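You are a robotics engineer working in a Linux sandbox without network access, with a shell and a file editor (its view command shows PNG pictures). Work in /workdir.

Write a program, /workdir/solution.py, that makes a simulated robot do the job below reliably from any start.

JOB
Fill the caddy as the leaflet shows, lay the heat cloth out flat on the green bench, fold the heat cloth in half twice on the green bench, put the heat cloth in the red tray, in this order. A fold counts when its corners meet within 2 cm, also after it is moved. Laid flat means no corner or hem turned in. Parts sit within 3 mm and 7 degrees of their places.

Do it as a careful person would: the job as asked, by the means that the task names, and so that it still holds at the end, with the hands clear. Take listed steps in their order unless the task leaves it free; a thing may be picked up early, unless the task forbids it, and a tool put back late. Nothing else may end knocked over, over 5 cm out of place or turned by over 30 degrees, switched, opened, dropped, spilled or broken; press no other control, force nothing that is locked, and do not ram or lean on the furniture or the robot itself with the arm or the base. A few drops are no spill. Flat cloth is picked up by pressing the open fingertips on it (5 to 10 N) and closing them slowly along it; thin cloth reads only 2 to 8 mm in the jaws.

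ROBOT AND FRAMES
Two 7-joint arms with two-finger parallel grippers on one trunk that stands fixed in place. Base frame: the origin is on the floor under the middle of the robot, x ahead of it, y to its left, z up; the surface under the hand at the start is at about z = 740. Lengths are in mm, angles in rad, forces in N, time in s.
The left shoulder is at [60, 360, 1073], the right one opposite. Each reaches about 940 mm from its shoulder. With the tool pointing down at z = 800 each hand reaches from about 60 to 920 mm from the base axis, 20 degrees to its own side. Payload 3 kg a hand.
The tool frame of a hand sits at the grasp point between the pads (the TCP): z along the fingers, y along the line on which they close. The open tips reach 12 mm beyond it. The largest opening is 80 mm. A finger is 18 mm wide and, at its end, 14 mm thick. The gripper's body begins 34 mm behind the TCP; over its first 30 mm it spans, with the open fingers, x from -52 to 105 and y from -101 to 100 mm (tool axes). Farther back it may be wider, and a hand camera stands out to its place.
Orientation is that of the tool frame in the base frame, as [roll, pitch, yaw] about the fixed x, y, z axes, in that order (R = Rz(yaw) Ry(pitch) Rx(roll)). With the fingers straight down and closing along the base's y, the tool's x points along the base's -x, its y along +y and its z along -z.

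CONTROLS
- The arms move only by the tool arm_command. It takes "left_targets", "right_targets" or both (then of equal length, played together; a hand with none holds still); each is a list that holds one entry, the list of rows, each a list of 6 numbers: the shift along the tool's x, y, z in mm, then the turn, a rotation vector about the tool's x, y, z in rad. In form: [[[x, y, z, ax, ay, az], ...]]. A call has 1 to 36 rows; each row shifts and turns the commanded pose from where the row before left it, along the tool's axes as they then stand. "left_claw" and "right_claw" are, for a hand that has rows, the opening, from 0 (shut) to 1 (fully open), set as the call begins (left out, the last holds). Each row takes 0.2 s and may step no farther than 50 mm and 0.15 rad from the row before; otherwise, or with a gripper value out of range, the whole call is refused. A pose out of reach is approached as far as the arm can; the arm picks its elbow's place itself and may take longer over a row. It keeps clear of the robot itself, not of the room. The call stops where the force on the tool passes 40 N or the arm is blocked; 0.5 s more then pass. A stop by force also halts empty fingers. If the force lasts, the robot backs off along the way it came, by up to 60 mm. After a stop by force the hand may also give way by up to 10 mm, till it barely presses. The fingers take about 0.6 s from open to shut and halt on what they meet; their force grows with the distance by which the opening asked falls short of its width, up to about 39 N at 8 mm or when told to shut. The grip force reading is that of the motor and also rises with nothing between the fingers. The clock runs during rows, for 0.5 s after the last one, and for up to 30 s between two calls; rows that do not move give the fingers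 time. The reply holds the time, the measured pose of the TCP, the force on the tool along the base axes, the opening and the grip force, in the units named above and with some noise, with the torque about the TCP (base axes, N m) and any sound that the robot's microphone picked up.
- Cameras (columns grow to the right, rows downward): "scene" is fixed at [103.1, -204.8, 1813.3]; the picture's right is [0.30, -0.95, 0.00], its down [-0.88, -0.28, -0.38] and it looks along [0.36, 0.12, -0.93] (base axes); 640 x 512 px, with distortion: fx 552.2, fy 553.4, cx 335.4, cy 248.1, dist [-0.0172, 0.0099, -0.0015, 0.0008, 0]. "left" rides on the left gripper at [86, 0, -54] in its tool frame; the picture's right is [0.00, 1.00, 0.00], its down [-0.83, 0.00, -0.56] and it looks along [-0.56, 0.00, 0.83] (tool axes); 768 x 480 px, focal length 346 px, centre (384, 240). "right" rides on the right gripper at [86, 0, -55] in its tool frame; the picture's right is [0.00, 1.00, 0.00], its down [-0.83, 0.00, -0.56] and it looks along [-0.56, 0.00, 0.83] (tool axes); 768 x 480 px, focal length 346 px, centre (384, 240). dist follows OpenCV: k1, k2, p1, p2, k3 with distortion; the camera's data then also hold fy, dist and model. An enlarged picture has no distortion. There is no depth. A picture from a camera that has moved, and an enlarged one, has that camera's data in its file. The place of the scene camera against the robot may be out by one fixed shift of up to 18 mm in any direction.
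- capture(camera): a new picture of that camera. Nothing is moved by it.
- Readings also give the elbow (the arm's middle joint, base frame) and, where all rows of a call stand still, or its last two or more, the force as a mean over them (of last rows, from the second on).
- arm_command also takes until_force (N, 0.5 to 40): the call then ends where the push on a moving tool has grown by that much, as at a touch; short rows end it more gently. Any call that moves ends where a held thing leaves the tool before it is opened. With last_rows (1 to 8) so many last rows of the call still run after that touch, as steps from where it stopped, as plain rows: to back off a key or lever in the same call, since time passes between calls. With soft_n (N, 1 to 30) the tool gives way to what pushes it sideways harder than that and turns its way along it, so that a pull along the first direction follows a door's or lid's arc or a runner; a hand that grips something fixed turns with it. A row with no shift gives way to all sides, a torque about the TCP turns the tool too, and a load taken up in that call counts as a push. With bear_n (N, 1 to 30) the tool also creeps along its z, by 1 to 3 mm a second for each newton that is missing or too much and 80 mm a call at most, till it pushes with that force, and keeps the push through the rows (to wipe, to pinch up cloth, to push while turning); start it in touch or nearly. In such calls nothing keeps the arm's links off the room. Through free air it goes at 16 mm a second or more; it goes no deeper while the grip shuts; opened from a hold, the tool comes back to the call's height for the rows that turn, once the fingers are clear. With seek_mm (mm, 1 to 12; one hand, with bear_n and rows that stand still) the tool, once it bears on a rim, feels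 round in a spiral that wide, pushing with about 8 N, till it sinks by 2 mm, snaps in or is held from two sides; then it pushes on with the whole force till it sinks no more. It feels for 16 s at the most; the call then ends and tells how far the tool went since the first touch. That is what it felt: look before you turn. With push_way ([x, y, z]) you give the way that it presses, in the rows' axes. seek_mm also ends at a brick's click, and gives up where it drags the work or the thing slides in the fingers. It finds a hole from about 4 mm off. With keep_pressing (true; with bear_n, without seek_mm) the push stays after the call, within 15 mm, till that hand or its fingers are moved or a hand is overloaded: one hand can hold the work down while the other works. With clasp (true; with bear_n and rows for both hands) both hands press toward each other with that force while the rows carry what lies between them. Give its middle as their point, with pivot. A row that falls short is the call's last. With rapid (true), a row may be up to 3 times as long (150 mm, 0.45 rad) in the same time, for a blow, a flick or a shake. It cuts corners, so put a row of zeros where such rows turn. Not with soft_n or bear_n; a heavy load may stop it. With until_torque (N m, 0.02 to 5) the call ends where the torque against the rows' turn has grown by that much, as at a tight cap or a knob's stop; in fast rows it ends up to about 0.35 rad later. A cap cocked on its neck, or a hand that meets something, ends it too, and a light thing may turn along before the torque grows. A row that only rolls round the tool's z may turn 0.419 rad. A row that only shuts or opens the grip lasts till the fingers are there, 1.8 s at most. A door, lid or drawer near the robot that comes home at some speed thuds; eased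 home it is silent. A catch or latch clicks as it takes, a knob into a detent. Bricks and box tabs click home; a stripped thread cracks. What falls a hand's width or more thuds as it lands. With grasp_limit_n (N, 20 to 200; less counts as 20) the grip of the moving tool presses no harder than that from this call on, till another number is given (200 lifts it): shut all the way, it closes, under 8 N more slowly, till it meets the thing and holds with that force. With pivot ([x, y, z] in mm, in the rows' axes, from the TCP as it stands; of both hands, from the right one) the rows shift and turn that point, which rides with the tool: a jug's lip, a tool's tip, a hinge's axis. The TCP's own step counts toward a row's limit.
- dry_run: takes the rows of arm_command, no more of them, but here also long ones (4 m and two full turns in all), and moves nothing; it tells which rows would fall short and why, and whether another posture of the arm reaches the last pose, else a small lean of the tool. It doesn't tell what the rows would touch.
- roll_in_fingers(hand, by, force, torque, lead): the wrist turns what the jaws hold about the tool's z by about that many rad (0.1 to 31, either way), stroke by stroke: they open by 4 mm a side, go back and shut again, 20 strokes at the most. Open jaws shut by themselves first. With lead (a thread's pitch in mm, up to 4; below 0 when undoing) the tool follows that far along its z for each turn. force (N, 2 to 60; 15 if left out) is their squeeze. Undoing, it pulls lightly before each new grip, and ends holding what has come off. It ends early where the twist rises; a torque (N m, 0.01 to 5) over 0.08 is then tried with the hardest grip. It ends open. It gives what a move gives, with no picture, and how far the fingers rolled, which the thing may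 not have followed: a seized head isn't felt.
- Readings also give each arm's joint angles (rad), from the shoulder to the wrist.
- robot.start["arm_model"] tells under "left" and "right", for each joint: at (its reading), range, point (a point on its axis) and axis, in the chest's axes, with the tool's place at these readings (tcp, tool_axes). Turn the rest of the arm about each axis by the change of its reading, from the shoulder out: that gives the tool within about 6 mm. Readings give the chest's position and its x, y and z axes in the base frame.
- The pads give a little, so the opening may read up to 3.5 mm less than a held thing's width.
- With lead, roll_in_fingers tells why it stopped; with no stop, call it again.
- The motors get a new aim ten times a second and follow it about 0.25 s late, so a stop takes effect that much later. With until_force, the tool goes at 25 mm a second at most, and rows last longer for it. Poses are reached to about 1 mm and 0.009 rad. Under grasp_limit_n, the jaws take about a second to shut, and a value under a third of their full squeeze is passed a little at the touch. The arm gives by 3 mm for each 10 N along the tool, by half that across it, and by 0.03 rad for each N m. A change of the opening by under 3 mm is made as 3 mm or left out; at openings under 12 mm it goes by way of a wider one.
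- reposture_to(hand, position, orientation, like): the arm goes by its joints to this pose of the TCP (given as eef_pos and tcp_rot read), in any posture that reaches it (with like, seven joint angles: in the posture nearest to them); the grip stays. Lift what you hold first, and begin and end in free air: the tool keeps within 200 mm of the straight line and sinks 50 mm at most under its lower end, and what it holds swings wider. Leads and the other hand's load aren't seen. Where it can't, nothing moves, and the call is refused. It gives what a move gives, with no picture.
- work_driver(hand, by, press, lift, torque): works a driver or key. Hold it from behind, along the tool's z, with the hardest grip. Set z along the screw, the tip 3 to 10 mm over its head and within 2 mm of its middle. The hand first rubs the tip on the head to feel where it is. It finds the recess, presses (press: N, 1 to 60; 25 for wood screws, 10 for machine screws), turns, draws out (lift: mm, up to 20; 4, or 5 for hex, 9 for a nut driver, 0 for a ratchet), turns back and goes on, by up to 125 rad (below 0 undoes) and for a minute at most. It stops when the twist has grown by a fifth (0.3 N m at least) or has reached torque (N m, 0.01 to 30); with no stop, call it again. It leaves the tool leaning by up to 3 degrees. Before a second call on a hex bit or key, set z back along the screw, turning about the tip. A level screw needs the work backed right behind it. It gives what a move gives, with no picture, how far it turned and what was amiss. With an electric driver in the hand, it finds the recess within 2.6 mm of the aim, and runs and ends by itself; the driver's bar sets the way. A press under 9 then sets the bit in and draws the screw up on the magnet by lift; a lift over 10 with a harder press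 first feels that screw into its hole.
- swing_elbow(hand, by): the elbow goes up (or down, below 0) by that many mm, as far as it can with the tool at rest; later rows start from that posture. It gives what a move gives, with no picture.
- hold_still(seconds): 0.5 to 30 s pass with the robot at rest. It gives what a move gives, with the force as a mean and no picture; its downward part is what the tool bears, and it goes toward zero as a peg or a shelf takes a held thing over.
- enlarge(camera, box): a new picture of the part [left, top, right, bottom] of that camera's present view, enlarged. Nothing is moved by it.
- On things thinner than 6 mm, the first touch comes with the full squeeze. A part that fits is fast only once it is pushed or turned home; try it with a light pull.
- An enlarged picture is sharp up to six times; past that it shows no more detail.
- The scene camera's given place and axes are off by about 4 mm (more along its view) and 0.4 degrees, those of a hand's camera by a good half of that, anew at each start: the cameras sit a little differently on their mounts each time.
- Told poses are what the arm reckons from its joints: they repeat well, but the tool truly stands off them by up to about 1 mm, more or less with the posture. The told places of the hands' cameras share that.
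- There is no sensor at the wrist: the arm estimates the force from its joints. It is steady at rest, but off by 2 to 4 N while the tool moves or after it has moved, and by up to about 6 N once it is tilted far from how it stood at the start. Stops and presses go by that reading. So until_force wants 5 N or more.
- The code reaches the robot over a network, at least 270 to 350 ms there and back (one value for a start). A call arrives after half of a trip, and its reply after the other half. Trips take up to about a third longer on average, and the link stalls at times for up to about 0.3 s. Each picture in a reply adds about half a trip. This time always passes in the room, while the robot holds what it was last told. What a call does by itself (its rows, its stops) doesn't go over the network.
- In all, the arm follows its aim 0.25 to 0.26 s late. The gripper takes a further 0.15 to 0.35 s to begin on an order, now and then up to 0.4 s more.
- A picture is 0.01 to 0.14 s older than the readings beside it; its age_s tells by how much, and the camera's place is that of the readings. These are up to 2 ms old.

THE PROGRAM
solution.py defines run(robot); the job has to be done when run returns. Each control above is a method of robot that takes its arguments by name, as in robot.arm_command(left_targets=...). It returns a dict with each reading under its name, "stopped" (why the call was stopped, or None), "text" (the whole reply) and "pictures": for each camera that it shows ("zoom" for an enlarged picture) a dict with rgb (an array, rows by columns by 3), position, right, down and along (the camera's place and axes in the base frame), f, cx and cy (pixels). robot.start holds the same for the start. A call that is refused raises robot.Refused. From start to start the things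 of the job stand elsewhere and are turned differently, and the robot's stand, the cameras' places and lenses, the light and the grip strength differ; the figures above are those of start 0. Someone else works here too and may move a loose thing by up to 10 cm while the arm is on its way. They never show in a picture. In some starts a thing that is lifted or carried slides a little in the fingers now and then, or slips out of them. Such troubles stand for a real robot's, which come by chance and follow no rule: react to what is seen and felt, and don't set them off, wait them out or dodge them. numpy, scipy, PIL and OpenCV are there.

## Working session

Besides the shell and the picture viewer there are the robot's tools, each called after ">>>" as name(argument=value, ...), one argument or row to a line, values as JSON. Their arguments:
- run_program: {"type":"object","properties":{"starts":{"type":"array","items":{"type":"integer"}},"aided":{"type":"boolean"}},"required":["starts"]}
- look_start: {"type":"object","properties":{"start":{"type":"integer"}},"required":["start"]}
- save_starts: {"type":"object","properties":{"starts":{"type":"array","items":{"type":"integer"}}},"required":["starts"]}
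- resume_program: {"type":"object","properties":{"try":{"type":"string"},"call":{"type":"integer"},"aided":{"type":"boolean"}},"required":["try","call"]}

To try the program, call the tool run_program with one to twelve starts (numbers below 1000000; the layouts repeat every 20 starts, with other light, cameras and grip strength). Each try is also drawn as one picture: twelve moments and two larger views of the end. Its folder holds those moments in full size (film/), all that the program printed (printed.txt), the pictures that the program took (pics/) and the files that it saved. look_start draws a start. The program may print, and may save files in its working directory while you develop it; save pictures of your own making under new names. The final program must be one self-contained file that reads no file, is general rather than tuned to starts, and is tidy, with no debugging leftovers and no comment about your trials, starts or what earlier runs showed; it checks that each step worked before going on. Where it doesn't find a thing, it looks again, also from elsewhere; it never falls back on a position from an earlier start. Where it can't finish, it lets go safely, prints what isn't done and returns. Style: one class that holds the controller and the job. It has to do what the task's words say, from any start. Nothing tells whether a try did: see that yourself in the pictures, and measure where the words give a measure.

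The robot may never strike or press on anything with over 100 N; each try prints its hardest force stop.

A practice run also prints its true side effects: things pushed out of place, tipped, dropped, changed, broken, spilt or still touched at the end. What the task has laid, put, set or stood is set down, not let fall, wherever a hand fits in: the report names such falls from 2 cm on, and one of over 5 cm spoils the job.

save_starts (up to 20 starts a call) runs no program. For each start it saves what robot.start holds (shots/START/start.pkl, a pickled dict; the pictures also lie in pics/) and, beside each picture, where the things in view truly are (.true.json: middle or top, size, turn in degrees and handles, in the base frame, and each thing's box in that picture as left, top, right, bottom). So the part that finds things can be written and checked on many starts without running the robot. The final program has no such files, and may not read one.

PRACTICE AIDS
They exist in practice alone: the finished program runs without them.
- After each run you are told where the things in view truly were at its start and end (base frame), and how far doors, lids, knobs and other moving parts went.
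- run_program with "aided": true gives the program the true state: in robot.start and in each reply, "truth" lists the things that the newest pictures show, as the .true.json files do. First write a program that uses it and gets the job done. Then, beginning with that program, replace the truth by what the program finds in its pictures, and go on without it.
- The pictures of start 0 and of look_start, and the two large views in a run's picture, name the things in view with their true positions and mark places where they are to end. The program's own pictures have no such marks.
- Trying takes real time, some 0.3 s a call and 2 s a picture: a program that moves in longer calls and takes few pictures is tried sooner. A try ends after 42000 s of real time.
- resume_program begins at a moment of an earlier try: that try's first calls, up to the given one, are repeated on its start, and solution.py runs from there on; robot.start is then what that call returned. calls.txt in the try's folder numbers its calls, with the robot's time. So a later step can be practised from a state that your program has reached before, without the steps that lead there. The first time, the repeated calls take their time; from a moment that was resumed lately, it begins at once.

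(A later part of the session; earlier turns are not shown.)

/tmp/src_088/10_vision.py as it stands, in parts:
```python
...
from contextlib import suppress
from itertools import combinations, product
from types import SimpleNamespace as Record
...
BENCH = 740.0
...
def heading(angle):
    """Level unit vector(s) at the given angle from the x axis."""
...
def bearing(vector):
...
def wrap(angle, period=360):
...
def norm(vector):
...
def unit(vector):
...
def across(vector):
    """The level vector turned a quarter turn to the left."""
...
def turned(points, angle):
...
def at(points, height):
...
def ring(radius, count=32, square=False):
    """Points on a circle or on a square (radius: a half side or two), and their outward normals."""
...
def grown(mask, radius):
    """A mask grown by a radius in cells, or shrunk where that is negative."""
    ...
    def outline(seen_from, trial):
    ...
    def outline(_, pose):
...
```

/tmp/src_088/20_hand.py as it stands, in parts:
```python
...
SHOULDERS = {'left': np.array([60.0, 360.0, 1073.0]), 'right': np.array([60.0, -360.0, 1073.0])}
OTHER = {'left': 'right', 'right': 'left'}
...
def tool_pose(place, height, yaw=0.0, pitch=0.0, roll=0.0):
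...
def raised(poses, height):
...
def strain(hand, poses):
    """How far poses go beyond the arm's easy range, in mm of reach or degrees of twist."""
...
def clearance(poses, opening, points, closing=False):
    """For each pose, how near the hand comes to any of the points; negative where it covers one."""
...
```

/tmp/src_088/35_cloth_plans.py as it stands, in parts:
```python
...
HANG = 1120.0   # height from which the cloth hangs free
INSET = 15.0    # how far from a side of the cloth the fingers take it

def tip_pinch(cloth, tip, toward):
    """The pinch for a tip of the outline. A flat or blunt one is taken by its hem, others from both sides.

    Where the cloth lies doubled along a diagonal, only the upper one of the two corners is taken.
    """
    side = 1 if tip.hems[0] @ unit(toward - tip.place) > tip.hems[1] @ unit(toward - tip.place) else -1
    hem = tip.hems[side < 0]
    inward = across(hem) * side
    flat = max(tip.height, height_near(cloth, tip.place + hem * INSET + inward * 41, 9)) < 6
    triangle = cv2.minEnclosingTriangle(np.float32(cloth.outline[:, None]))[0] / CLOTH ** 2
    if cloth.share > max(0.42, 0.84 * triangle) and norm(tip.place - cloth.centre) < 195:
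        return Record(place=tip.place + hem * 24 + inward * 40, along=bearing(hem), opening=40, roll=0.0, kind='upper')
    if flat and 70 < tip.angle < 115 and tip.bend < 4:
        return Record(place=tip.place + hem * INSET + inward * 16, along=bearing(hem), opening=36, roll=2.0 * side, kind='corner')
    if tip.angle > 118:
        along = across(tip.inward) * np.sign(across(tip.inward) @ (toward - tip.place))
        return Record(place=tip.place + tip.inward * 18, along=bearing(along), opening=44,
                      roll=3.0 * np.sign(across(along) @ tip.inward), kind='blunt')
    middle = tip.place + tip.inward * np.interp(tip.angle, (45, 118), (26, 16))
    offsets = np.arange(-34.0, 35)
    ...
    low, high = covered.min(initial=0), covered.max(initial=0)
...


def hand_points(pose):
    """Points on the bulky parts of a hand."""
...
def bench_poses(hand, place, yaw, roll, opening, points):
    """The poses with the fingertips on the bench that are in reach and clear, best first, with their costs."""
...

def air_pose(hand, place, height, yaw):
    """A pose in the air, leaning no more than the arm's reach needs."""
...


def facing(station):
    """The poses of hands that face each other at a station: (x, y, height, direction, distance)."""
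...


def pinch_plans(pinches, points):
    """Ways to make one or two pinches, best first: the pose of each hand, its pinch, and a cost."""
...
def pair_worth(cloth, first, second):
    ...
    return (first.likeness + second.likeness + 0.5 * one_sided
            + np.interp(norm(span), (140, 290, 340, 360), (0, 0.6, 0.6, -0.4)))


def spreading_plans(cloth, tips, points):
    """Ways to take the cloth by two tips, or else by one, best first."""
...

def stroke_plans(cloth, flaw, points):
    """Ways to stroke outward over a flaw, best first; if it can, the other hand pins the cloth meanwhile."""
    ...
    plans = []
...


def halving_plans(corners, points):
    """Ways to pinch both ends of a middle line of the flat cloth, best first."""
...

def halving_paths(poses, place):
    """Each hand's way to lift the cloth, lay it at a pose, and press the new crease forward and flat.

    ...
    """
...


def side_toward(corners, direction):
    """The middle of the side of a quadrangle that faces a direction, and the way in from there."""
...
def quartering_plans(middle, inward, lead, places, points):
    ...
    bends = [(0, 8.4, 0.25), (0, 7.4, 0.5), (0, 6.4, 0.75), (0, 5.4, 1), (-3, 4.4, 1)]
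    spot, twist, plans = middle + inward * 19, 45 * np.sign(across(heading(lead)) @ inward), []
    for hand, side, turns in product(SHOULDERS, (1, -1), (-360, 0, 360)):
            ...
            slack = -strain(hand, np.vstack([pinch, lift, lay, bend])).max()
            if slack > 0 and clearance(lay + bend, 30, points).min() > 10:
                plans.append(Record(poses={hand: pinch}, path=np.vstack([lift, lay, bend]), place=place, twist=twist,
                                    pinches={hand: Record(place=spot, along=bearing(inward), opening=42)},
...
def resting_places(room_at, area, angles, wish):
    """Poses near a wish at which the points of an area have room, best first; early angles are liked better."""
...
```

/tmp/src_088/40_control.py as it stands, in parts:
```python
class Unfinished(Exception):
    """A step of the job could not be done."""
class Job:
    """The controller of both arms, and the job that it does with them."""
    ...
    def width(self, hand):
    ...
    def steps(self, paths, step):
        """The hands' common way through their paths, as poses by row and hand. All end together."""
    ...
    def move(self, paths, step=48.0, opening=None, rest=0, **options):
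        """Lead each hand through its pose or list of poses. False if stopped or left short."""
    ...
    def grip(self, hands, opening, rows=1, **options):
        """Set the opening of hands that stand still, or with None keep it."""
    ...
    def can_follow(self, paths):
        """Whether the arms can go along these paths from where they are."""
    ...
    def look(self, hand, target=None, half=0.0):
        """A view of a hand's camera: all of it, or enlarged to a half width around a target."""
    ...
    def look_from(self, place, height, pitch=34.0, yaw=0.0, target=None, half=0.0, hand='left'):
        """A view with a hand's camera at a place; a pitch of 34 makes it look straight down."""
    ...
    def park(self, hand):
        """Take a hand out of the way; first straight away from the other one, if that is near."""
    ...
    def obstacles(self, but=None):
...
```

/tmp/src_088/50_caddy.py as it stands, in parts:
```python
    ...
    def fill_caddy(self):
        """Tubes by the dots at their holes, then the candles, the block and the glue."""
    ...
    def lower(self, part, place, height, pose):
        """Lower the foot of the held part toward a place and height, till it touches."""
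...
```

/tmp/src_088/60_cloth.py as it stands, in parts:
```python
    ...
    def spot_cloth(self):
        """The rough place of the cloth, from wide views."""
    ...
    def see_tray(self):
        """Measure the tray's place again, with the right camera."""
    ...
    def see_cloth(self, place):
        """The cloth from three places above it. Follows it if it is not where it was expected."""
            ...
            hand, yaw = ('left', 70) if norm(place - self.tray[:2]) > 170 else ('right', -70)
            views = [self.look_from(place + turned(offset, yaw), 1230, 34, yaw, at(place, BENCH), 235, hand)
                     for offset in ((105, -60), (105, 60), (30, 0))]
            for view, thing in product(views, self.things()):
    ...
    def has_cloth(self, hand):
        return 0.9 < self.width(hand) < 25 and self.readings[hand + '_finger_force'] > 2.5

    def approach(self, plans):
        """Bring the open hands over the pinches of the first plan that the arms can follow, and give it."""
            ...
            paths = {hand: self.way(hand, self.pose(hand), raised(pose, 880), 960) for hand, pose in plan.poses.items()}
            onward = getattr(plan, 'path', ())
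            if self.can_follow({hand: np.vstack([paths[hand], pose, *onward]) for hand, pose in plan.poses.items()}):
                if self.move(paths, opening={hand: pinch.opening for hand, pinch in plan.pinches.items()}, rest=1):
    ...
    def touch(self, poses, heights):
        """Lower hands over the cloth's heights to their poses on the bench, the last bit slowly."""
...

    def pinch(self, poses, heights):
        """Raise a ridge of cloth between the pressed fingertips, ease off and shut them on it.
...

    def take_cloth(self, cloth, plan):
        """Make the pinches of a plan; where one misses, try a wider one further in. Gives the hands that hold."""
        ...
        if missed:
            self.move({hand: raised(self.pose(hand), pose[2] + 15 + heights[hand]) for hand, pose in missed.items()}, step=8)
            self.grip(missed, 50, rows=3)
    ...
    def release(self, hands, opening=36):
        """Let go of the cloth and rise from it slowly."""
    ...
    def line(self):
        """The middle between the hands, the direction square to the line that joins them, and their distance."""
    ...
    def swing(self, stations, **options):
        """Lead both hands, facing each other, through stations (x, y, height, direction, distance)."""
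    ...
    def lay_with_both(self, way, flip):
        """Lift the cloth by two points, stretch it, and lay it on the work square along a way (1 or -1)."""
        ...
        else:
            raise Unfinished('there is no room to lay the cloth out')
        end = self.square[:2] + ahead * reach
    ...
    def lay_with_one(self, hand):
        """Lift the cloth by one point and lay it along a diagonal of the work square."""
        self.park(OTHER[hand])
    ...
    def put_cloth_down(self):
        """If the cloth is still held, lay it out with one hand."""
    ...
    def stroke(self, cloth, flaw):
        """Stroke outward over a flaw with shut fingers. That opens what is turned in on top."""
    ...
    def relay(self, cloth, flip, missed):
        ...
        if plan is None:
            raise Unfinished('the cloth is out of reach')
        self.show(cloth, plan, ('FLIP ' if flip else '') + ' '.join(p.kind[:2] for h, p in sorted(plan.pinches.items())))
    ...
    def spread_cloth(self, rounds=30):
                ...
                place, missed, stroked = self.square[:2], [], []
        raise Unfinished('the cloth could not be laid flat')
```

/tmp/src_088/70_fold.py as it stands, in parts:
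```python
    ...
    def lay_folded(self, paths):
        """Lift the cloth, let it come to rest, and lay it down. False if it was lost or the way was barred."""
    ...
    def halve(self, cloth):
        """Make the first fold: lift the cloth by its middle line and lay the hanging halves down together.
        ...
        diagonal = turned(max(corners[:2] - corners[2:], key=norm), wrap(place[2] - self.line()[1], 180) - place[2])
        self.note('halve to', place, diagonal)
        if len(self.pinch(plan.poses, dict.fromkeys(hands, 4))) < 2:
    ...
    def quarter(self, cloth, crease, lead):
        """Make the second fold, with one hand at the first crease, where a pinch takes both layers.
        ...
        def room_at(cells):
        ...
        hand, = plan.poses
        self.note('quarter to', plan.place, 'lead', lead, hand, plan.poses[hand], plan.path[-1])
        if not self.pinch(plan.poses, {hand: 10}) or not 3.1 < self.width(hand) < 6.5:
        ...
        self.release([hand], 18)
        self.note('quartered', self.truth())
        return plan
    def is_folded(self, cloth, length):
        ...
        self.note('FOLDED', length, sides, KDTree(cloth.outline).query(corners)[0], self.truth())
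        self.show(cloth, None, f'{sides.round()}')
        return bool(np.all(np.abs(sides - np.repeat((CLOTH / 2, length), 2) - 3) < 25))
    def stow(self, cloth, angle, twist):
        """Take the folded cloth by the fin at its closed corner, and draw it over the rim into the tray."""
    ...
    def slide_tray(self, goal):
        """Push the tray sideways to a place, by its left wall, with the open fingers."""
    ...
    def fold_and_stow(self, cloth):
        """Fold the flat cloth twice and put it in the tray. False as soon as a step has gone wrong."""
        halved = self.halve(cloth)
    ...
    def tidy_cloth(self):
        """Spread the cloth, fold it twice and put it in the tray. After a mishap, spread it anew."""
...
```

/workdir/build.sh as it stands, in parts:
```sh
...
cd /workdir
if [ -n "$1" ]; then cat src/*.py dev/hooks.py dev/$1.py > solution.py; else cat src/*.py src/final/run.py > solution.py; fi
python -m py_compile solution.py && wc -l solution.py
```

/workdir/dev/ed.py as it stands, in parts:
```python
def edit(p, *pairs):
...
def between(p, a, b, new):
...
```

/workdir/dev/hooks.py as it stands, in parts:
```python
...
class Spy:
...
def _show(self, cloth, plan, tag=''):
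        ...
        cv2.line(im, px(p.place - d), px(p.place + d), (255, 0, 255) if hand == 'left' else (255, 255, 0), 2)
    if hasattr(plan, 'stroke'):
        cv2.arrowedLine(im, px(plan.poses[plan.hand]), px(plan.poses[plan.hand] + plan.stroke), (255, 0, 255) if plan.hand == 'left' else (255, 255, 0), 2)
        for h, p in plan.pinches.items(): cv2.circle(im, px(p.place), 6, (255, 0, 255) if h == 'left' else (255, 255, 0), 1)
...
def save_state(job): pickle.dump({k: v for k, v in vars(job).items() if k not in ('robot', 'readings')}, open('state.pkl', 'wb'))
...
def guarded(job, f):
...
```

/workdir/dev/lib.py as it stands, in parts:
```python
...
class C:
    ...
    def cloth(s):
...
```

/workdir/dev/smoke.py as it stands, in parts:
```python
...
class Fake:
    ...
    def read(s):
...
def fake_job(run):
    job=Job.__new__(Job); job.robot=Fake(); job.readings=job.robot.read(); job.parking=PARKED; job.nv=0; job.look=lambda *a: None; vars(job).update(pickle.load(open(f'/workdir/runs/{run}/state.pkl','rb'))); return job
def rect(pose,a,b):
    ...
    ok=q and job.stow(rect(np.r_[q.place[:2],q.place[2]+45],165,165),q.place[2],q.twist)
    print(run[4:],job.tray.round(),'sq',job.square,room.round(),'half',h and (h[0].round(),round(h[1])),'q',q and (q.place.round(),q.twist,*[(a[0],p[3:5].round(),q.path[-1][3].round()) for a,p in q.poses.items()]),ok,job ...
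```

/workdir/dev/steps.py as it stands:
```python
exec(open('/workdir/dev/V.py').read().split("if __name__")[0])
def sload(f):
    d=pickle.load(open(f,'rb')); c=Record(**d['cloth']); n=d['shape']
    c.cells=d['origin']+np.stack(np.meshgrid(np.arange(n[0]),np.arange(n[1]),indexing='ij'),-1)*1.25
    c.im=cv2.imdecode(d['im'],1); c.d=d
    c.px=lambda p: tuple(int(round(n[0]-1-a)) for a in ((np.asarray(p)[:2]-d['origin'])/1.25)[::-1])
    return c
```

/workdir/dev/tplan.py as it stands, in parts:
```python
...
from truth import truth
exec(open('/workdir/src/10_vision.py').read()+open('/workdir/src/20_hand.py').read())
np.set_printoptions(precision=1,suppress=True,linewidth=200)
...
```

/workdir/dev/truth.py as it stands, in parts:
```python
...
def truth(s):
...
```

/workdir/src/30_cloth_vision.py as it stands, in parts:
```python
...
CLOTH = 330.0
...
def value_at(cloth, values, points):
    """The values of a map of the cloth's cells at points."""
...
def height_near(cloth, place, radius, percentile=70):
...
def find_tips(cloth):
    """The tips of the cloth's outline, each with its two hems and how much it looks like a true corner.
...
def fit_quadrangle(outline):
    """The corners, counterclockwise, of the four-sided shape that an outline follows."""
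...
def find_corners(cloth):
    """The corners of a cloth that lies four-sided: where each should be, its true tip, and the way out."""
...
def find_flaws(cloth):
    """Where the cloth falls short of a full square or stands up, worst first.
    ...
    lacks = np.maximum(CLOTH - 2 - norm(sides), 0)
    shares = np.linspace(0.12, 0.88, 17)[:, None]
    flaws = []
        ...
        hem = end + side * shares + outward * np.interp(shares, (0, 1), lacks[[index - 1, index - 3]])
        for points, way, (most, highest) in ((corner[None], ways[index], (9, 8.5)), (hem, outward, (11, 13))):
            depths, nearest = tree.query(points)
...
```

View /workdir/v/m.png

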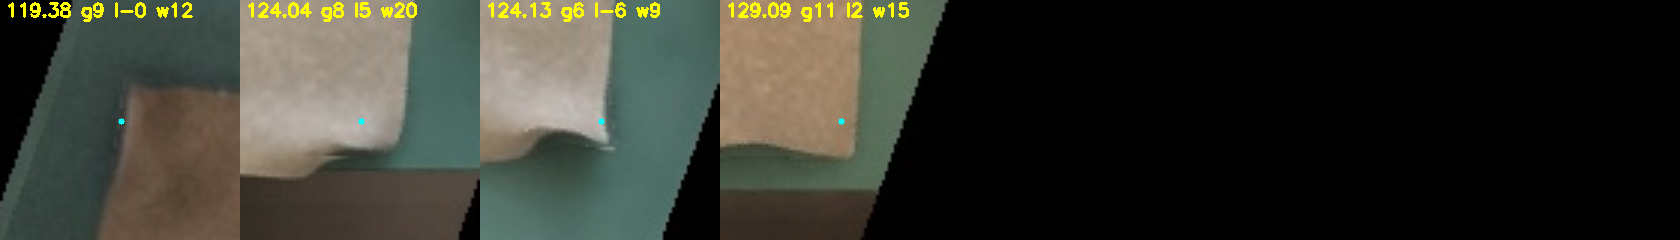

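```bash
cd /workdir && cat > /tmp/e2.py <<'E'
exec(open('/workdir/dev/ed.py').read())
edit('30_cloth_vision.py',("np.linspace(0.12, 0.88, 17)","np.linspace(0.1, 0.9, 17)"),("(hem, outward, (11, 13))","(hem, outward, (10, 14))"))
P='35_cloth_plans.py'
between(P,'def tip_pinch','    if tip.angle > 118','''def tip_pinch(cloth, tip, toward):
    """The pinch for a tip of the outline. A flat or blunt one is taken by its hem, others from both sides.

    Of two corners that lie on each other, only the upper one is taken.
    """
    side = 1 if tip.hems[0] @ unit(toward - tip.place) > tip.hems[1] @ unit(toward - tip.place) else -1
    hem = tip.hems[side < 0]
    inward = across(hem) * side
    flat = tip.height < 12 and height_near(cloth, tip.place + hem * INSET + inward * 41, 9) < 9
    if tip.doubled:
        return Record(place=tip.place + hem * 24 + inward * 40, along=bearing(hem), opening=40, roll=0.0, kind='upper')
    if flat and 62 < tip.angle < 115 and tip.bend < 5:
        return Record(place=tip.place + hem * (INSET + max(90 - tip.angle, 0) / 3) + inward * 16, along=bearing(hem),
                      opening=36, roll=2.0 * side, kind='corner')
''')
between(P,'def air_pose','def facing','''def air_pose(hand, place, height, yaw, wish=(0, 0)):
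    """A pose in the air, with its pitch and roll as near to a wish as the arm's reach allows."""
    leans = sorted(product(range(-40, 41, 10), repeat=2), key=lambda lean: np.hypot(*lean))
    poses = np.array([tool_pose(place, height, yaw, *np.add(wish, lean)) for lean in leans])
    return poses[np.maximum(strain(hand, poses), 0).argmin()]


def room_along(path, opening, points):
    """How near the hand comes to any of the points on its way through the poses."""
    return clearance(np.linspace(path[:-1], path[1:], 8).reshape(-1, 6), opening, points).min()


def laying_path(hand, place, yaw, back, height, points):
    """The slanting way on which a hand lays hanging cloth down at a place, or None if it has no room."""
    for end, _ in bench_poses(hand, place, yaw, 0, 40, points):
        path = np.array([air_pose(hand, place + back * share, 765 + (height - 765) * share, yaw, end[4:])
                         for share in (1, 0.75, 0.5, 0.25)]
                        + [end + np.r_[10 * unit(back), 13, 0, 0, 0], end + (0, 0, 5, 0, 0, 0)])
        if room_along(np.vstack([path, raised(end, 900)]), 36, points) > 10:
            return path
    return None


''')
edit(P,("np.interp(norm(span), (140, 290, 340, 360), (0, 0.6, 0.6, -0.4)))","np.interp(norm(span), (140, 290, 312, 322, 340, 360), (0, 0.55, 0.55, 0.75, 0.75, -0.4)))"))
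between(P,'def stroke_plans','def halving_paths','''def pats(spots, between):
    """Stations (ahead, rise) at which shut fingertips press down gently, with their rise in between."""
    return [(spot, rise) for spot in spots for rise in (between, 4, 2.8, 1.8, 0.9, 0, 0, 0, 2, between)]


def smoothing(flaw, tries):
    """The stations (ahead, rise) of shut fingertips that mend a flaw, from its place outward.

    A tent is only pressed, or it would roll under. What is turned in on top opens under a light stroke, and
    its crease is pressed. A pleat that this has not opened is pulled out.
    """
    if flaw.tent and flaw.lack < 15:
        return pats((-22, -11), flaw.height + 5)
    if tries and flaw.lack > 12:
        return pats([-20], 12)[:-2] + [(min(flaw.lack, 40) - 18, 0)]
    creases = [spot for spot in (-24, -15, -6, 3, 12) if -30 + min(flaw.lack, 20) < spot < flaw.lack - 3]
    return [(-flaw.lack - 28, 3.2)] + pats(creases, 3.2) + [(flaw.lack + 14, 3.2)]


def rubbing_plans(cloth, place, way, stations, pinned, points):
    """Ways to lead shut fingertips through stations from a place on, best first.

    If it is asked to and can, the other hand pins the cloth meanwhile.
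    """
    path = np.array([np.r_[way * ahead, rise, 0, 0, 0] for ahead, rise in stations])
    inside = cloth.cells[grown(cloth.mask, -20)]
    pins = [(inside[norm(inside - place - path[0, :2] + turned(way, turn) * distance).argmin()], abs(turn) / 5)
            for turn, distance in product((0, -35, 35), (170, 230))] if pinned else []
    plans = []
    for pin, cost in pins + [(None, 100)]:
        tips = [Record(place=spot, along=bearing(way * side), opening=0, roll=0.0, kind='rub')
                for spot, side in ((place + path[-1, :2], -1), (pin, 1)) if spot is not None]
        for plan in pinch_plans(tips, points)[:3]:
            plan.hand, *others = plan.poses
            plan.stations = plan.poses[plan.hand] - np.r_[path[-1, :2], 0, 0, 0, 0] + path
            start = plan.poses[plan.hand] = plan.stations[0]
            plan.cost += cost
            if clearance(start, 0, points)[0] > 5 and all(
                    clearance(start, 0, hand_points(plan.poses[other]))[0] > 20 for other in others):
                plans.append(plan)
    return sorted(plans, key=lambda plan: plan.cost)


''')
edit(P,('def side_toward','''def halving_plans(corners, room_at, points):
    """Ways to pinch both ends of a middle line of the flat cloth and lay it folded at a place, best first."""
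    middles = (corners + np.roll(corners, -1, 0)) / 2
    area = np.vstack([ring(1.0, 40, square=True)[0], (0, 0)]) * (CLOTH / 4 + 45, CLOTH / 2) - (45, 0)
    plans = [plan for ends in (middles[::2], middles[1::2]) for plan in pinch_plans([
        Record(place=end + unit(other - end) * INSET, along=bearing(other - end), kind='fold', opening=40, roll=0.0)
        for end, other in (ends, ends[::-1])], points)]
    for plan in sorted(plans, key=lambda plan: plan.cost):
        facing_angle = bearing(plan.poses['left'] - plan.poses['right']) - 90
        angles = facing_angle + np.add.outer((0, -20, 20, -45, 45, -70, 70, 90), (0, 180)).ravel()
        ways = ((place, halving_paths(plan.poses, place)) for place in resting_places(room_at, area, angles, (500, -70)))
        free = ((place, paths) for place, paths in ways if all(
            strain(hand, path).max() < 0 and room_along(path[2:7], 40, points) > 10 for hand, path in paths.items()))
        for place, paths in islice(free, 4):
            yield Record(**vars(plan), place=place, paths=paths, turn=wrap(place[2] - facing_angle, 180))


def side_toward'''),
 ("spot, twist, plans = middle + inward * 19,","spot, twist, plans = middle + inward * 17,"),
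 ("if slack > 0 and clearance(lay + bend, 30, points).min() > 10:","if slack > 0 and room_along(np.array(lay[1:] + bend[1::3]), 30, points) > 10:"),
 ("path=np.vstack([lift, lay, bend]), place=place","paths={hand: np.vstack([lift, lay, bend])}, place=place"))
edit('10_vision.py',("import combinations, product","import combinations, islice, product"))
E
python /tmp/e2.py && grep -n "def pair_worth" -A8 src/35*
```

```text
113:def pair_worth(cloth, first, second):
114-    """How likely two tips are to be the two ends of one hem."""
115-    span = second.place - first.place
116-    one_sided = abs(np.sign((cloth.cells[cloth.mask] - first.place) @ across(span)).mean())
117-    return (first.likeness + second.likeness + 0.5 * one_sided
118-            + np.interp(norm(span), (140, 290, 312, 322, 340, 360), (0, 0.55, 0.55, 0.75, 0.75, -0.4)))
119-
120-
121-def spreading_plans(cloth, tips, points):
```

```bash
cd /workdir && cat > /tmp/t3.py <<'E'
exec(open('/workdir/dev/steps.py').read())
for f in ('088_start121/steps/09','088_start126/steps/11','088_start132/steps/12','087_start116/steps/05'):
    c=sload(f'/workdir/runs/{f}.pkl'); p=c.d['plan']; C=np.array(c.d['truth']['own_corners'])
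    q=fit_quadrangle(c.outline); i=norm(q-C[:,:2].mean(0)).argmax(); o=q[i]; a,b=unit(q[i-1]-o),unit(q[i-3]-o)
    u=-heading(list(p.pinches.values())[0].along-90); u,v=(b,a) if abs(a@u)<abs(b@u) else (a,b)
    print(f,'sides',norm(np.roll(q,-1,0)-q).round())
    for s in (20,50,80,110,140,155): print(s,[int(value_at(c,c.heights,(o+v*s+u*t)[None])[0]) for t in (0,5,10,15,20,25,30,40,50,70,100,130,150,160)])
E
python /tmp/t3.py
```

```text
088_start121/steps/09 sides [170. 160. 171. 186.]
20 [11, 17, 23, 28, 12, 10, 8, 9, 6, 9, 14, 27, 20, 13]
50 [13, 20, 25, 29, 17, 17, 17, 11, 8, 5, 9, 19, 17, 14]
80 [9, 15, 20, 20, 19, 17, 13, 10, 7, 6, 6, 9, 9, 9]
110 [8, 14, 21, 19, 19, 20, 17, 10, 8, 4, 6, 8, 8, 8]
140 [8, 14, 21, 26, 21, 19, 19, 17, 11, 7, 6, 9, 8, 9]
155 [8, 15, 20, 25, 25, 23, 21, 17, 11, 10, 7, 7, 8, 7]
088_start126/steps/11 sides [168. 166. 172. 180.]
20 [8, 14, 20, 11, 10, 9, 8, 8, 7, 7, 8, 10, 12, 13]
50 [11, 16, 21, 13, 12, 10, 9, 7, 7, 6, 5, 6, 8, 10]
80 [9, 15, 19, 18, 17, 15, 13, 9, 7, 6, 5, 5, 7, 8]
110 [10, 17, 19, 19, 19, 17, 15, 10, 6, 5, 4, 6, 8, 9]
140 [8, 15, 21, 22, 19, 21, 19, 17, 11, 9, 7, 7, 7, 8]
155 [7, 14, 20, 23, 21, 21, 21, 16, 14, 12, 10, 9, 7, 8]
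088_start132/steps/12 sides [169. 167. 170. 184.]
20 [8, 14, 20, 14, 11, 9, 8, 7, 5, 6, 6, 11, 13, 13]
50 [10, 16, 22, 22, 17, 15, 12, 7, 6, 6, 4, 7, 8, 8]
80 [9, 14, 21, 23, 19, 19, 17, 13, 7, 4, 5, 6, 7, 7]
110 [10, 17, 21, 19, 20, 19, 17, 11, 8, 5, 5, 5, 6, 7]
140 [9, 15, 20, 23, 21, 21, 20, 15, 11, 8, 6, 6, 7, 7]
155 [8, 15, 22, 28, 26, 21, 21, 16, 13, 8, 7, 8, 9, 8]
087_start116/steps/05 sides [166. 164. 177. 175.]
20 [13, 17, 16, 11, 9, 9, 8, 9, 7, 9, 9, 14, 13, 23]
50 [16, 19, 17, 12, 10, 9, 7, 5, 7, 8, 5, 6, 8, 11]
80 [15, 19, 19, 19, 15, 12, 11, 5, 5, 6, 5, 6, 7, 8]
110 [14, 17, 17, 17, 16, 11, 10, 6, 5, 5, 5, 7, 7, 8]
140 [14, 17, 19, 19, 19, 18, 14, 9, 7, 6, 7, 6, 8, 8]
155 [14, 17, 19, 19, 21, 18, 17, 12, 10, 8, 8, 10, 11, 9]
```

```bash
cd /workdir && cat > /tmp/e3.py <<'E'
exec(open('/workdir/dev/ed.py').read())
P='35_cloth_plans.py'
between(P,'def pats','def halving_paths','''def pats(spots, between):
    """Stations (ahead, rise) at which shut fingertips press down gently, with their rise in between."""
    return [(spot, rise) for spot in spots for rise in (between, 4, 2.8, 1.8, 0.9, 0, 0, 0, 2, between)]


def track(place, way, stations):
    """The points, with their heights over the bench, of stations (ahead, rise) from a place on."""
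    return np.array([np.r_[place + way * ahead, rise] for ahead, rise in stations])


def smoothing(flaw, tries):
    """The track of shut fingertips that mends a flaw.

    A tent is only pressed, or it would roll under. What is turned in on top opens under a light stroke, and
    its crease is pressed. A pleat that this has not opened is pulled out.
    """
    if flaw.tent and flaw.lack < 15:
        stations = pats((-22, -11), flaw.height + 5)
    elif tries and flaw.lack > 12:
        stations = pats([-20], 12)[:-2] + [(min(flaw.lack, 40) - 18, 0)]
    else:
        creases = [spot for spot in (-24, -15, -6, 3, 12) if min(flaw.lack, 20) - 30 < spot < flaw.lack - 3]
        stations = [(-flaw.lack - 28, 3.2)] + pats(creases, 3.2) + [(flaw.lack + 14, 3.2)]
    return track(flaw.place, flaw.way, stations)


def rubbing_plans(cloth, spots, way, pinned, points):
    """Ways to lead shut fingertips along a track, best first. If asked, the other hand pins the cloth."""
    inside = cloth.cells[grown(cloth.mask, -20)]
    pins = [(inside[norm(inside - spots[0, :2] + turned(way, turn) * distance).argmin()], abs(turn) / 5)
            for turn, distance in product((0, -35, 35), (170, 230))] if pinned else []
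    plans = []
    for pin, cost in pins + [(None, 100)]:
        tips = [Record(place=spot, along=bearing(way * side), opening=0, roll=0.0, kind='rub')
                for spot, side in ((spots[-1, :2], -1), (pin, 1)) if spot is not None]
        for plan in pinch_plans(tips, points)[:3]:
            plan.hand, *others = plan.poses
            plan.track = plan.poses[plan.hand] + np.pad(spots - at(spots[-1], 0), ((0, 0), (0, 3)))
            start = plan.poses[plan.hand] = plan.track[0] + (0, 0, 1.2, 0, 0, 0)
            plan.cost += cost
            if clearance(start, 0, points)[0] > 5 and all(
                    clearance(start, 0, hand_points(plan.poses[other]))[0] > 20 for other in others):
                plans.append(plan)
    return sorted(plans, key=lambda plan: plan.cost)


''')
P='60_cloth.py'
edit(P,('''            views = [self.look_from(place + turned(offset, yaw), 1230, 34, yaw, at(place, BENCH), 235, hand)
                     for offset in ((105, -60), (105, 60), (30, 0))]''','''            views = [self.look_from(place + turned(offset, yaw), 1230, pitch, yaw, at(place, BENCH), 255, hand)
                     for *offset, pitch in ((150, -115, 46), (150, 115, 46), (20, 0, 34))]'''),
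 ("return 0.9 < self.width(hand) < 25 and self.readings[hand + '_finger_force'] > 2.5","return 0.9 < self.width(hand) < 13"),
 ('''            onward = getattr(plan, 'path', ())
            if self.can_follow({hand: np.vstack([paths[hand], pose, *onward]) for hand, pose in plan.poses.items()}):''',
  '''            onward = getattr(plan, 'paths', plan.poses)
            if self.can_follow({hand: np.vstack([paths[hand], pose, onward[hand]]) for hand, pose in plan.poses.items()}):'''))
between(P,'    def pinch(self','    def take_cloth','''    def pinch(self, poses, heights, force=7):
        """Raise a ridge of cloth between the pressed fingertips, ease off and shut them on it.

        Gives the hands that then hold it.
        """
        if not self.touch(poses, heights):
            return []
        self.grip(poses, None, rows=3, bear_n=force)
        pressed = {hand: self.pose(hand) for hand in poses}
        self.grip(poses, np.clip(0.42 * min(map(self.width, poses)), 14, 17), rows=2, bear_n=force)
        rise = 2.0 if self.readings['stopped'] else 2 + 0.3 * force  # a stop takes the give out of the arms
        self.move({hand: pose + (0, 0, rise, 0, 0, 0) for hand, pose in pressed.items()}, step=4, rest=2)
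        for _ in range(2):
            self.grip(poses, 0, rows=2)
            self.note('pinch', [(h, self.pose(h)[2].round(1), self.width(h), self.readings[h + '_finger_force']) for h in pressed])
            if min(self.readings[hand + '_finger_force'] for hand in poses) > 10:
                break
        return [hand for hand in poses if self.has_cloth(hand)]

    def undo_pinch(self, poses, opening):
        """Open the fingers and lift them a little. A ridge that they held is drawn flat again."""
        holding = {hand: pose for hand, pose in poses.items() if self.has_cloth(hand)}
        if holding:
            self.grip(holding, 14, rows=2)
            self.touch(holding, dict.fromkeys(holding, 0))
            self.grip(holding, None, rows=3, bear_n=7)
            self.grip(holding, opening, rows=2, bear_n=7)
        self.move({hand: self.pose(hand) + (0, 0, 20, 0, 0, 0) for hand in poses}, step=6)
        self.grip(poses, opening, rows=3)

''')
between(P,'''            self.move({hand: raised(self.pose(hand), pose[2] + 15''','''            self.note('kinds', {hand: 'retry\'''','''            self.undo_pinch(missed, 50)
''')
between(P,"        ahead = heading(turn) * way\n","    def put_cloth_down",'''        ahead = heading(turn) * way
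        hem = across(ahead) * np.linspace(-CLOTH / 2, CLOTH / 2, 11)[:, None]
        for reach in range(125 if flip else 147, 0, -12):
            end = self.square[:2] + ahead * reach
            run = next((run for run in range(380, 330, -10) if self.room_at(end - ahead * run + hem).min() > 5), 330)
            paths = {hand: laying_path(hand, pose[:2], pose[3], -ahead * run, 1075, self.obstacles())
                     for hand, pose in facing((*end, HANG, turn, span)).items()}
            if all(path is not None for path in paths.values()):
                self.note('lay', way, reach, run)
                if self.swing([(*(end - ahead * run), HANG - 15, turn, span)], step=30):
                    self.lay(paths)
                return

    def lay(self, paths):
        """Let the hanging cloth come to rest at the start of the paths, lay it down along them, and let go."""
        if (self.move({hand: path[0] for hand, path in paths.items()}, step=30, rest=3)
                and self.move({hand: path[1:-1] for hand, path in paths.items()})):
            self.move({hand: path[-1] for hand, path in paths.items()}, step=10)
            self.note('laid', [self.width(h) for h in paths])
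            self.release(list(paths))

    def lay_with_one(self, hand):
        """Lift the cloth by one point and lay it along a diagonal of the work square."""
        self.park(OTHER[hand])
        side, now = 1 if hand == 'left' else -1, self.pose(hand)
        paths = (laying_path(hand, self.square[:2] + heading(angle) * reach, angle, -400 * heading(angle), 1200, self.obstacles())
                 for reach in range(190, 0, -15) for angle in self.square[2] + side * np.array([45, -45]))
        path = next((path for path in paths if path is not None), None)
        if path is None:
            raise Unfinished('there is no room to lay the cloth out')
        self.move({hand: raised(now, max(860, now[2]))}, step=22)
        self.move({hand: [air_pose(hand, (now[:2] + self.square[:2]) / 2, 1100, now[3]),
                          air_pose(hand, self.square[:2], 1200, path[0, 3])]})
        self.lay({hand: path})

''')
between(P,'    def stroke(self',None,'''    def rub(self, cloth, spots, way, pinned):
        """Lead shut fingertips along a track over the cloth."""
        plan = self.approach(rubbing_plans(cloth, spots, way, pinned, self.obstacles()))
        if plan is None:
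            return
        self.show(cloth, plan, 'rub')
        if self.touch(plan.poses, dict.fromkeys(plan.poses, 4)):
            self.move({plan.hand: plan.track}, step=6)
        self.rise(plan.poses)
        self.note('rubbed', self.truth())
        return plan

    def relay(self, cloth, tips, flip):
        """Take the cloth by some of its tips and lay it out, turned over if asked. False if a pinch missed."""
        for tip in tips:
            tip.likeness *= 0.5 ** sum(norm(tip.place - spot) < 45 for spot in self.missed)
        plan = self.approach(spreading_plans(cloth, tips, self.obstacles()))
        if plan is None:
            raise Unfinished('the cloth is out of reach')
        flip = flip or any(pinch.kind == 'upper' for pinch in plan.pinches.values())
        self.show(cloth, plan, ('FLIP ' if flip else '') + ' '.join(p.kind[:2] for h, p in sorted(plan.pinches.items())))
        hands = self.take_cloth(cloth, plan)
        if len(hands) < len(plan.poses) and len(self.missed) < 4:
            self.missed += [pinch.place for hand, pinch in plan.pinches.items() if hand not in hands]
            self.release(list(plan.poses))
            return False
        self.missed = []
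        if len(hands) == 2:
            middle, angle, _ = self.line()
            self.lay_with_both(1 if ((middle - cloth.centre) @ heading(angle) > 0) != flip else -1, flip)
        self.put_cloth_down()
        return True

    def unfold(self, cloth, outward):
        """Open a fold that went wrong, by the top layer's corners that lie in a direction."""
        tips = [tip for tip in find_tips(cloth) if (tip.place - cloth.centre) @ heading(outward) > 55]
        for tip in tips:
            tip.doubled = True
        if tips:
            self.relay(cloth, tips, True)

    def spread_cloth(self, rounds=30):
        """Lay the cloth out and rub it smooth till it lies flat.

        What rubbing does not open is a pleat, which hanging draws out, or is turned in underneath.
        For that the cloth is laid the other side up.
        """
        def tries(flaw):
            return sum(norm(flaw.place - old.place) < 30 and flaw.way @ old.way > 0.5
                       and max(flaw.lack, flaw.height) > 0.7 * max(old.lack, old.height) for old in rubbed)

        place, rubbed, hung = self.spot_cloth(), [], False
        for _ in range(rounds):
            cloth = self.see_cloth(place)
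            place, flaws = cloth.centre, find_flaws(cloth)
            self.note('flaws', [(f.place.round(), round(f.lack), round(f.height), round(f.thickness), 'T' * bool(f.tent), tries(f)) for f in flaws])
            nearly = cloth.share > 0.8 and all(flaw.lack < 75 for flaw in flaws)
            flaw = min(flaws, key=tries, default=None)
            if nearly and flaw and tries(flaw) < 2 and len(rubbed) < 10:
                self.rub(cloth, smoothing(flaw, tries(flaw)), flaw.way, pinned=True)
                rubbed.append(flaw)
            elif nearly and all(flaw.lack < 13 and flaw.height < 20 for flaw in flaws):
                self.show(cloth, None, 'FLAT')
                return cloth
            else:
                flip = nearly and (hung or max(flaws, key=lambda flaw: flaw.lack).height < 12)
                if self.relay(cloth, find_tips(cloth), flip):
                    place, rubbed, hung = self.square[:2], [], nearly and not flip
        raise Unfinished('the cloth could not be laid flat')
''')
edit('40_control.py',("        self.failures = []  # poses of parts, and of the tool, at which a part could not be taken\n","        self.failures = []  # poses of parts, and of the tool, at which a part could not be taken\n        self.missed = []   # places at which a pinch caught no cloth\n"),
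  ("self.bench = self.leaflet = self.tray = self.caddy = self.covered = self.square = None","self.bench = self.leaflet = self.tray = self.tray_home = self.caddy = self.covered = self.square = None"))
P='70_fold.py'
between(P,"        hands, corners = list(SHOULDERS)","        if not self.lay_folded({hand: path[:7]",'''        hands, corners = list(SHOULDERS), fit_quadrangle(cloth.outline)
        plan = self.approach(halving_plans(corners, self.free_room, self.obstacles()))
        self.show(cloth, plan, 'HALVE')
        if plan is None:
            self.relay(cloth, find_tips(cloth), False)
            return None
        place, paths = plan.place, plan.paths
        diagonal = turned(max(corners[:2] - corners[2:], key=norm), plan.turn - place[2])
        self.note('halve to', place, diagonal)
        self.pinch(plan.poses, dict.fromkeys(hands, 4))
        for force in (10, 8):
            missed = {hand: pose for hand, pose in plan.poses.items() if not self.has_cloth(hand)}
            if missed:
                self.undo_pinch(missed, 40)
                self.pinch(missed, dict.fromkeys(missed, 4), force)
        if not all(map(self.has_cloth, hands)):
            self.undo_pinch(plan.poses, 40)
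            self.rise(hands)
            return None
''')
between(P,"        self.note('quarter to'","    def stow",'''        self.note('quarter to', plan.place, 'lead', lead, hand, plan.poses[hand], plan.paths[hand][-1])
        for nearer, force in ((0, 7), (4, 9), (7, 7)):
            poses = {hand: plan.poses[hand] - np.r_[inward * nearer, 0, 0, 0, 0]}
            if self.pinch(poses, {hand: 10}, force) and 3.0 < self.width(hand) < 6.5:
                break
            self.undo_pinch(poses, 42)
        else:
            self.rise([hand])
            return None
        if not self.lay_folded({hand: plan.paths[hand][:8]}):
            return None
        self.move({hand: plan.paths[hand][8:]}, step=4, rest=3)
        self.release([hand], 18)
        self.note('quartered', self.truth())
        return plan

    def press_crease(self, cloth, angle, twist):
        """Roll the loop at the second crease outward and flat, which draws the upper corners onto the lower."""
        middle, inward = side_toward(fit_quadrangle(cloth.outline), angle + twist)
        along = across(inward) * -np.sign(across(inward) @ heading(angle))
        stations = [(-22, 27), (-20, 21), (-14, 14), (-9, 8), (-6, 5), (-5, 3.5), (-4, 2.4), (-4, 2.4), (-4, 2.4), (-4, 27)]
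        spots = np.vstack([track(middle + along * offset, -inward, stations) for offset in (8, 38, 66)])
        self.rub(cloth, spots, -inward, pinned=False)

    def is_folded(self, cloth, length, slack):
        """Whether the cloth is a neat rectangle of half its width and a length, with some slack for loose creases."""
        corners, tips, _ = find_corners(cloth)
        sides = np.sort(norm(np.roll(corners, -1, 0) - corners))
        self.note('FOLDED', length, sides, norm(tips - corners), [height_near(cloth, t - w * 8, 8, 50) for t, w in zip(tips, _)], self.truth())
        self.show(cloth, None, f'{sides.round()}')
        excess = sides - np.repeat((CLOTH / 2, length), 2)
        return excess.min() > -12 and excess.max() < slack and norm(tips - corners).max() < 16

''')
between(P,"    def fold_and_stow","    def tidy_cloth",'''    def fold_and_stow(self, cloth):
        """Fold the flat cloth twice and put it in the tray. False as soon as a step has gone wrong."""
        halved = self.halve(cloth)
        if halved is None:
            return False
        place, lead = halved
        cloth = self.see_cloth(place[:2])
        plan = self.is_folded(cloth, CLOTH, 18) and self.quarter(cloth, place[2], lead)
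        if not plan:
            cloth = self.see_cloth(place[:2])
            self.unfold(cloth, place[2] + 180)
            return False
        place, angle = plan.place[:2], plan.place[2]
        self.slide_tray(self.tray_home)
        cloth = self.see_cloth(place)
        if self.is_folded(cloth, CLOTH / 2, 32):
            self.press_crease(cloth, angle, plan.twist)
            cloth = self.see_cloth(place)
        if not self.is_folded(cloth, CLOTH / 2, 25):
            self.unfold(cloth, angle + 180)
            return False
        if not self.stow(cloth, angle, plan.twist):
            return False
        self.see_tray()
        cloth = self.see_cloth(self.tray[:2])
        return self.is_folded(cloth, CLOTH / 2, 25) and np.abs(turned(cloth.outline - self.tray[:2], -self.tray[2])).max() < 118

''')
edit(P,("path=path, grip=grip,","paths={'right': path}, grip=grip,"),
 ("        pose = plan.poses['right']\n","        pose, path = plan.poses['right'], plan.paths['right']\n"),
 ("plan.path[:-1]}, step=16","path[:-1]}, step=16"),("plan.path[-1]}, step=6","path[-1]}, step=6"),("self.truth(), plan.path[-1])","self.truth(), path[-1])"),
 ("            self.note('fin view', self.nv + 1); self.look('right', at(pose, BENCH + 10), 75)\n",""),
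 (", 'view', self.nv + 1); self.look('right', at(pose, BENCH + 10), 75)",")"))
open('/workdir/src/70_fold.py','a').write('''
    def clear_hands(self):
        """Set down whatever is still held, bring the tray back to its place, and take the hands away."""
        if self.square is not None:
            self.put_cloth_down()
            self.slide_tray(self.tray_home)
        for hand in SHOULDERS:
            self.park(hand)
''')
edit('dev/hooks.py',("""    if hasattr(plan, 'stroke'):
        cv2.arrowedLine(im, px(plan.poses[plan.hand]), px(plan.poses[plan.hand] + plan.stroke),""","""    if hasattr(plan, 'track'):
        cv2.arrowedLine(im, px(plan.track[0]), px(plan.track[-1]),"""))
E
python /tmp/e3.py && cat > dev/run_all.py <<'E'
LIMIT = 1250
_see = Job.see_cloth
def _limited(self, place):
    if self.readings['t'] > LIMIT + getattr(self, 'grace', 0): raise Unfinished('dev time limit')
    return _see(self, place)
Job.see_cloth = _limited
_fs = Job.fold_and_stow
def _graced(self, cloth):
    self.grace = 400; r = _fs(self, cloth); self.grace = 0; return r
Job.fold_and_stow = _graced
_rub = Job.rub
def _long(self, cloth, spots, way, pinned):
    plan = _rub(self, cloth, spots, way, pinned)
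    t = [t for t in self.robot.capture(camera='scene')['truth'] if 'own_corners' in t]
    if plan and pinned and t and getattr(self, 'nlong', 0) < 2:
        c = np.array(t[0]['own_corners']); c = c[norm(c[:, :2] - spots[-1, :2]).argmin()]
        if norm(c[:2] - spots[-1, :2]) < 30 and c[2] > 747:
            self.nlong = getattr(self, 'nlong', 0) + 1; h = plan.hand
            pose = plan.track[-1] + np.r_[c[:2] - way * 12 - spots[-1, :2], -spots[-1, 2], 0, 0, 0]
            self.touch({h: pose + (0, 0, 1.2, 0, 0, 0)}, {h: 15}); self.robot.hold_still(seconds=8); self.rise([h]); self.note('LONGPRESS', c[2] - 741, self.truth())
    return plan
Job.rub = _long
def body(job):
    try:
        job.fill_caddy(); save_state(job); job.note('CADDY DONE')
        job.tidy_cloth(); job.note('ALL DONE')
    finally: job.clear_hands()
def run(robot): guarded(Job(Spy(robot)), body)
E
sed -i "s/q.path\[-1\]\[3\]/q.paths[a][-1][3]/; s/job.nv=0;/job.nv=0; job.missed=[];/" dev/smoke.py
cat >> dev/smoke.py <<'E'
    Job.rub=_rub; job.note=lambda *a: None; t=time.time()
    if q: job.press_crease(rect(np.r_[q.place[:2],q.place[2]+45],165,165),q.place[2],q.twist)
    c=rect(job.square,330,305); c.share=.93; res=[]
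    job.show=lambda c,p,t='': res.append((t,p and len(p.poses),p and round(p.cost)))
    for f in find_flaws(c): job.rub(c,smoothing(f,0),f.way,True)
    _lay=Job.lay; job.lay=lambda paths: (res.append(('lay',[p[-1].round().tolist() for p in paths.values()])),_lay(job,paths))
    job.relay(rect(job.square,330,330),find_tips(rect(job.square,330,330)),shear>0)
    c=rect(job.square+(0,0,45),165,165); job.unfold(c,job.square[2]); print('   ',res,round(time.time()-t,1))
E
python dev/smoke.py 088_start118 088_start127 088_start130 2>&1 | cut -c1-420
```

```text
2204 solution.py
start118 [ 491. -333.    0.] sq [520. -60.  15.] 38.0 half (array([510., -70.,  -5.]), 85) q (array([530., -50., -60.]), np.float64(45.0), ('r', array([175., -22.]), np.float64(75.0))) True [ 419. -405.    0.] 7.2
    [('rub', 2, 6), ('rub', 2, 5), ('FLIP co co', 2, -155), ('lay', [[614.0, 103.0, 758.0, 60.0, -8.0, 0.0]]), ('FLIP up', 1, -47), ('lay', [[685.0, -155.0, 757.0, -30.0, 0.0, 0.0]])] 1.8
start118 [ 491. -333.    0.] sq [520. -60.  15.] 38.0 half (array([510., -70., 197.]), 287) q (array([530., -50., -60.]), np.float64(45.0), ('r', array([ 17., -22.]), np.float64(75.0))) True [ 419. -405.    0.] 6.4
    [('rub', 2, 6), ('rub', 2, 5), ('co co', 2, -155), ('lay', [[612.0, 119.0, 760.0, -75.0, 24.0, 0.0], [690.0, -174.0, 757.0, 105.0, 0.0, 0.0]]), ('FLIP up', 1, -47), ('lay', [[685.0, -155.0, 757.0, -30.0, 0.0, 0.0]])] 1.7
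start127 [ 437. -391.    0.] sq [ 500. -120.   20.] 34.0 half (array([ 550., -110.,   18.]), -72) q (array([ 530., -130.,  -75.]), np.float64(-45.0), ('r', array([18., 22.]), np.float64(-30.0))) True [ 365. -463.   90.] 7.5
    [('FLIP co co', 2, -161), ('lay', [[578.0, 48.0, 760.0, 65.0, -24.0, 0.0]]), ('FLIP up', 1, -50), ('lay', [[578.0, 48.0, 760.0, 65.0, -24.0, 0.0]])] 2.2
start127 [ 437. -391.    0.] sq [ 500. -120.   20.] 34.0 half (array([ 530., -130.,  202.]), 292) q (array([ 530., -130.,  -75.]), np.float64(45.0), ('r', array([ 22., -22.]), np.float64(60.0))) True [ 365. -463.    1.] 7.7
    [('co co', 2, -161), ('lay', [[586.0, 73.0, 758.0, -70.0, 8.0, 0.0], [691.0, -214.0, 757.0, 110.0, 0.0, 0.0]]), ('FLIP up', 1, -50), ('lay', [[578.0, 48.0, 760.0, 65.0, -24.0, 0.0]])] 1.7
start130 [ 440. -356.    0.] sq [550. -40.  -5.] 33.0 half (array([490., -30.,  -7.]), -97) q (array([510., -50., -75.]), np.float64(-45.0), ('r', array([173., -22.]), np.float64(150.0))) True [ 368. -428.   90.] 2.8
    [('rub', 2, 9), ('rub', 2, 40), ('FLIP co co', 2, -162), ('lay', [[628.0, 101.0, 760.0, -95.0, 32.0, 0.0], [601.0, -199.0, 757.0, 85.0, 0.0, 0.0]]), ('FLIP up', 1, -48), ('lay', [[672.0, -186.0, 757.0, -50.0, 0.0, 0.0]])] 1.6
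start130 [ 440. -356.    0.] sq [550. -40.  -5.] 33.0 half (array([490., -30.,  -3.]), 87) q (array([510., -50., -75.]), np.float64(45.0), ('l', array([-3., 22.]), np.float64(-120.0))) True [ 368. -428.    0.] 3.1
    [('rub', 2, 9), ('rub', 2, 40), ('co co', 2, -162), ('lay', [[417.0, 126.0, 757.0, -95.0, 0.0, 0.0], [390.0, -181.0, 757.0, 85.0, 0.0, 0.0]]), ('FLIP up', 1, -48), ('lay', [[672.0, -186.0, 757.0, -50.0, 0.0, 0.0]])] 1.6
```

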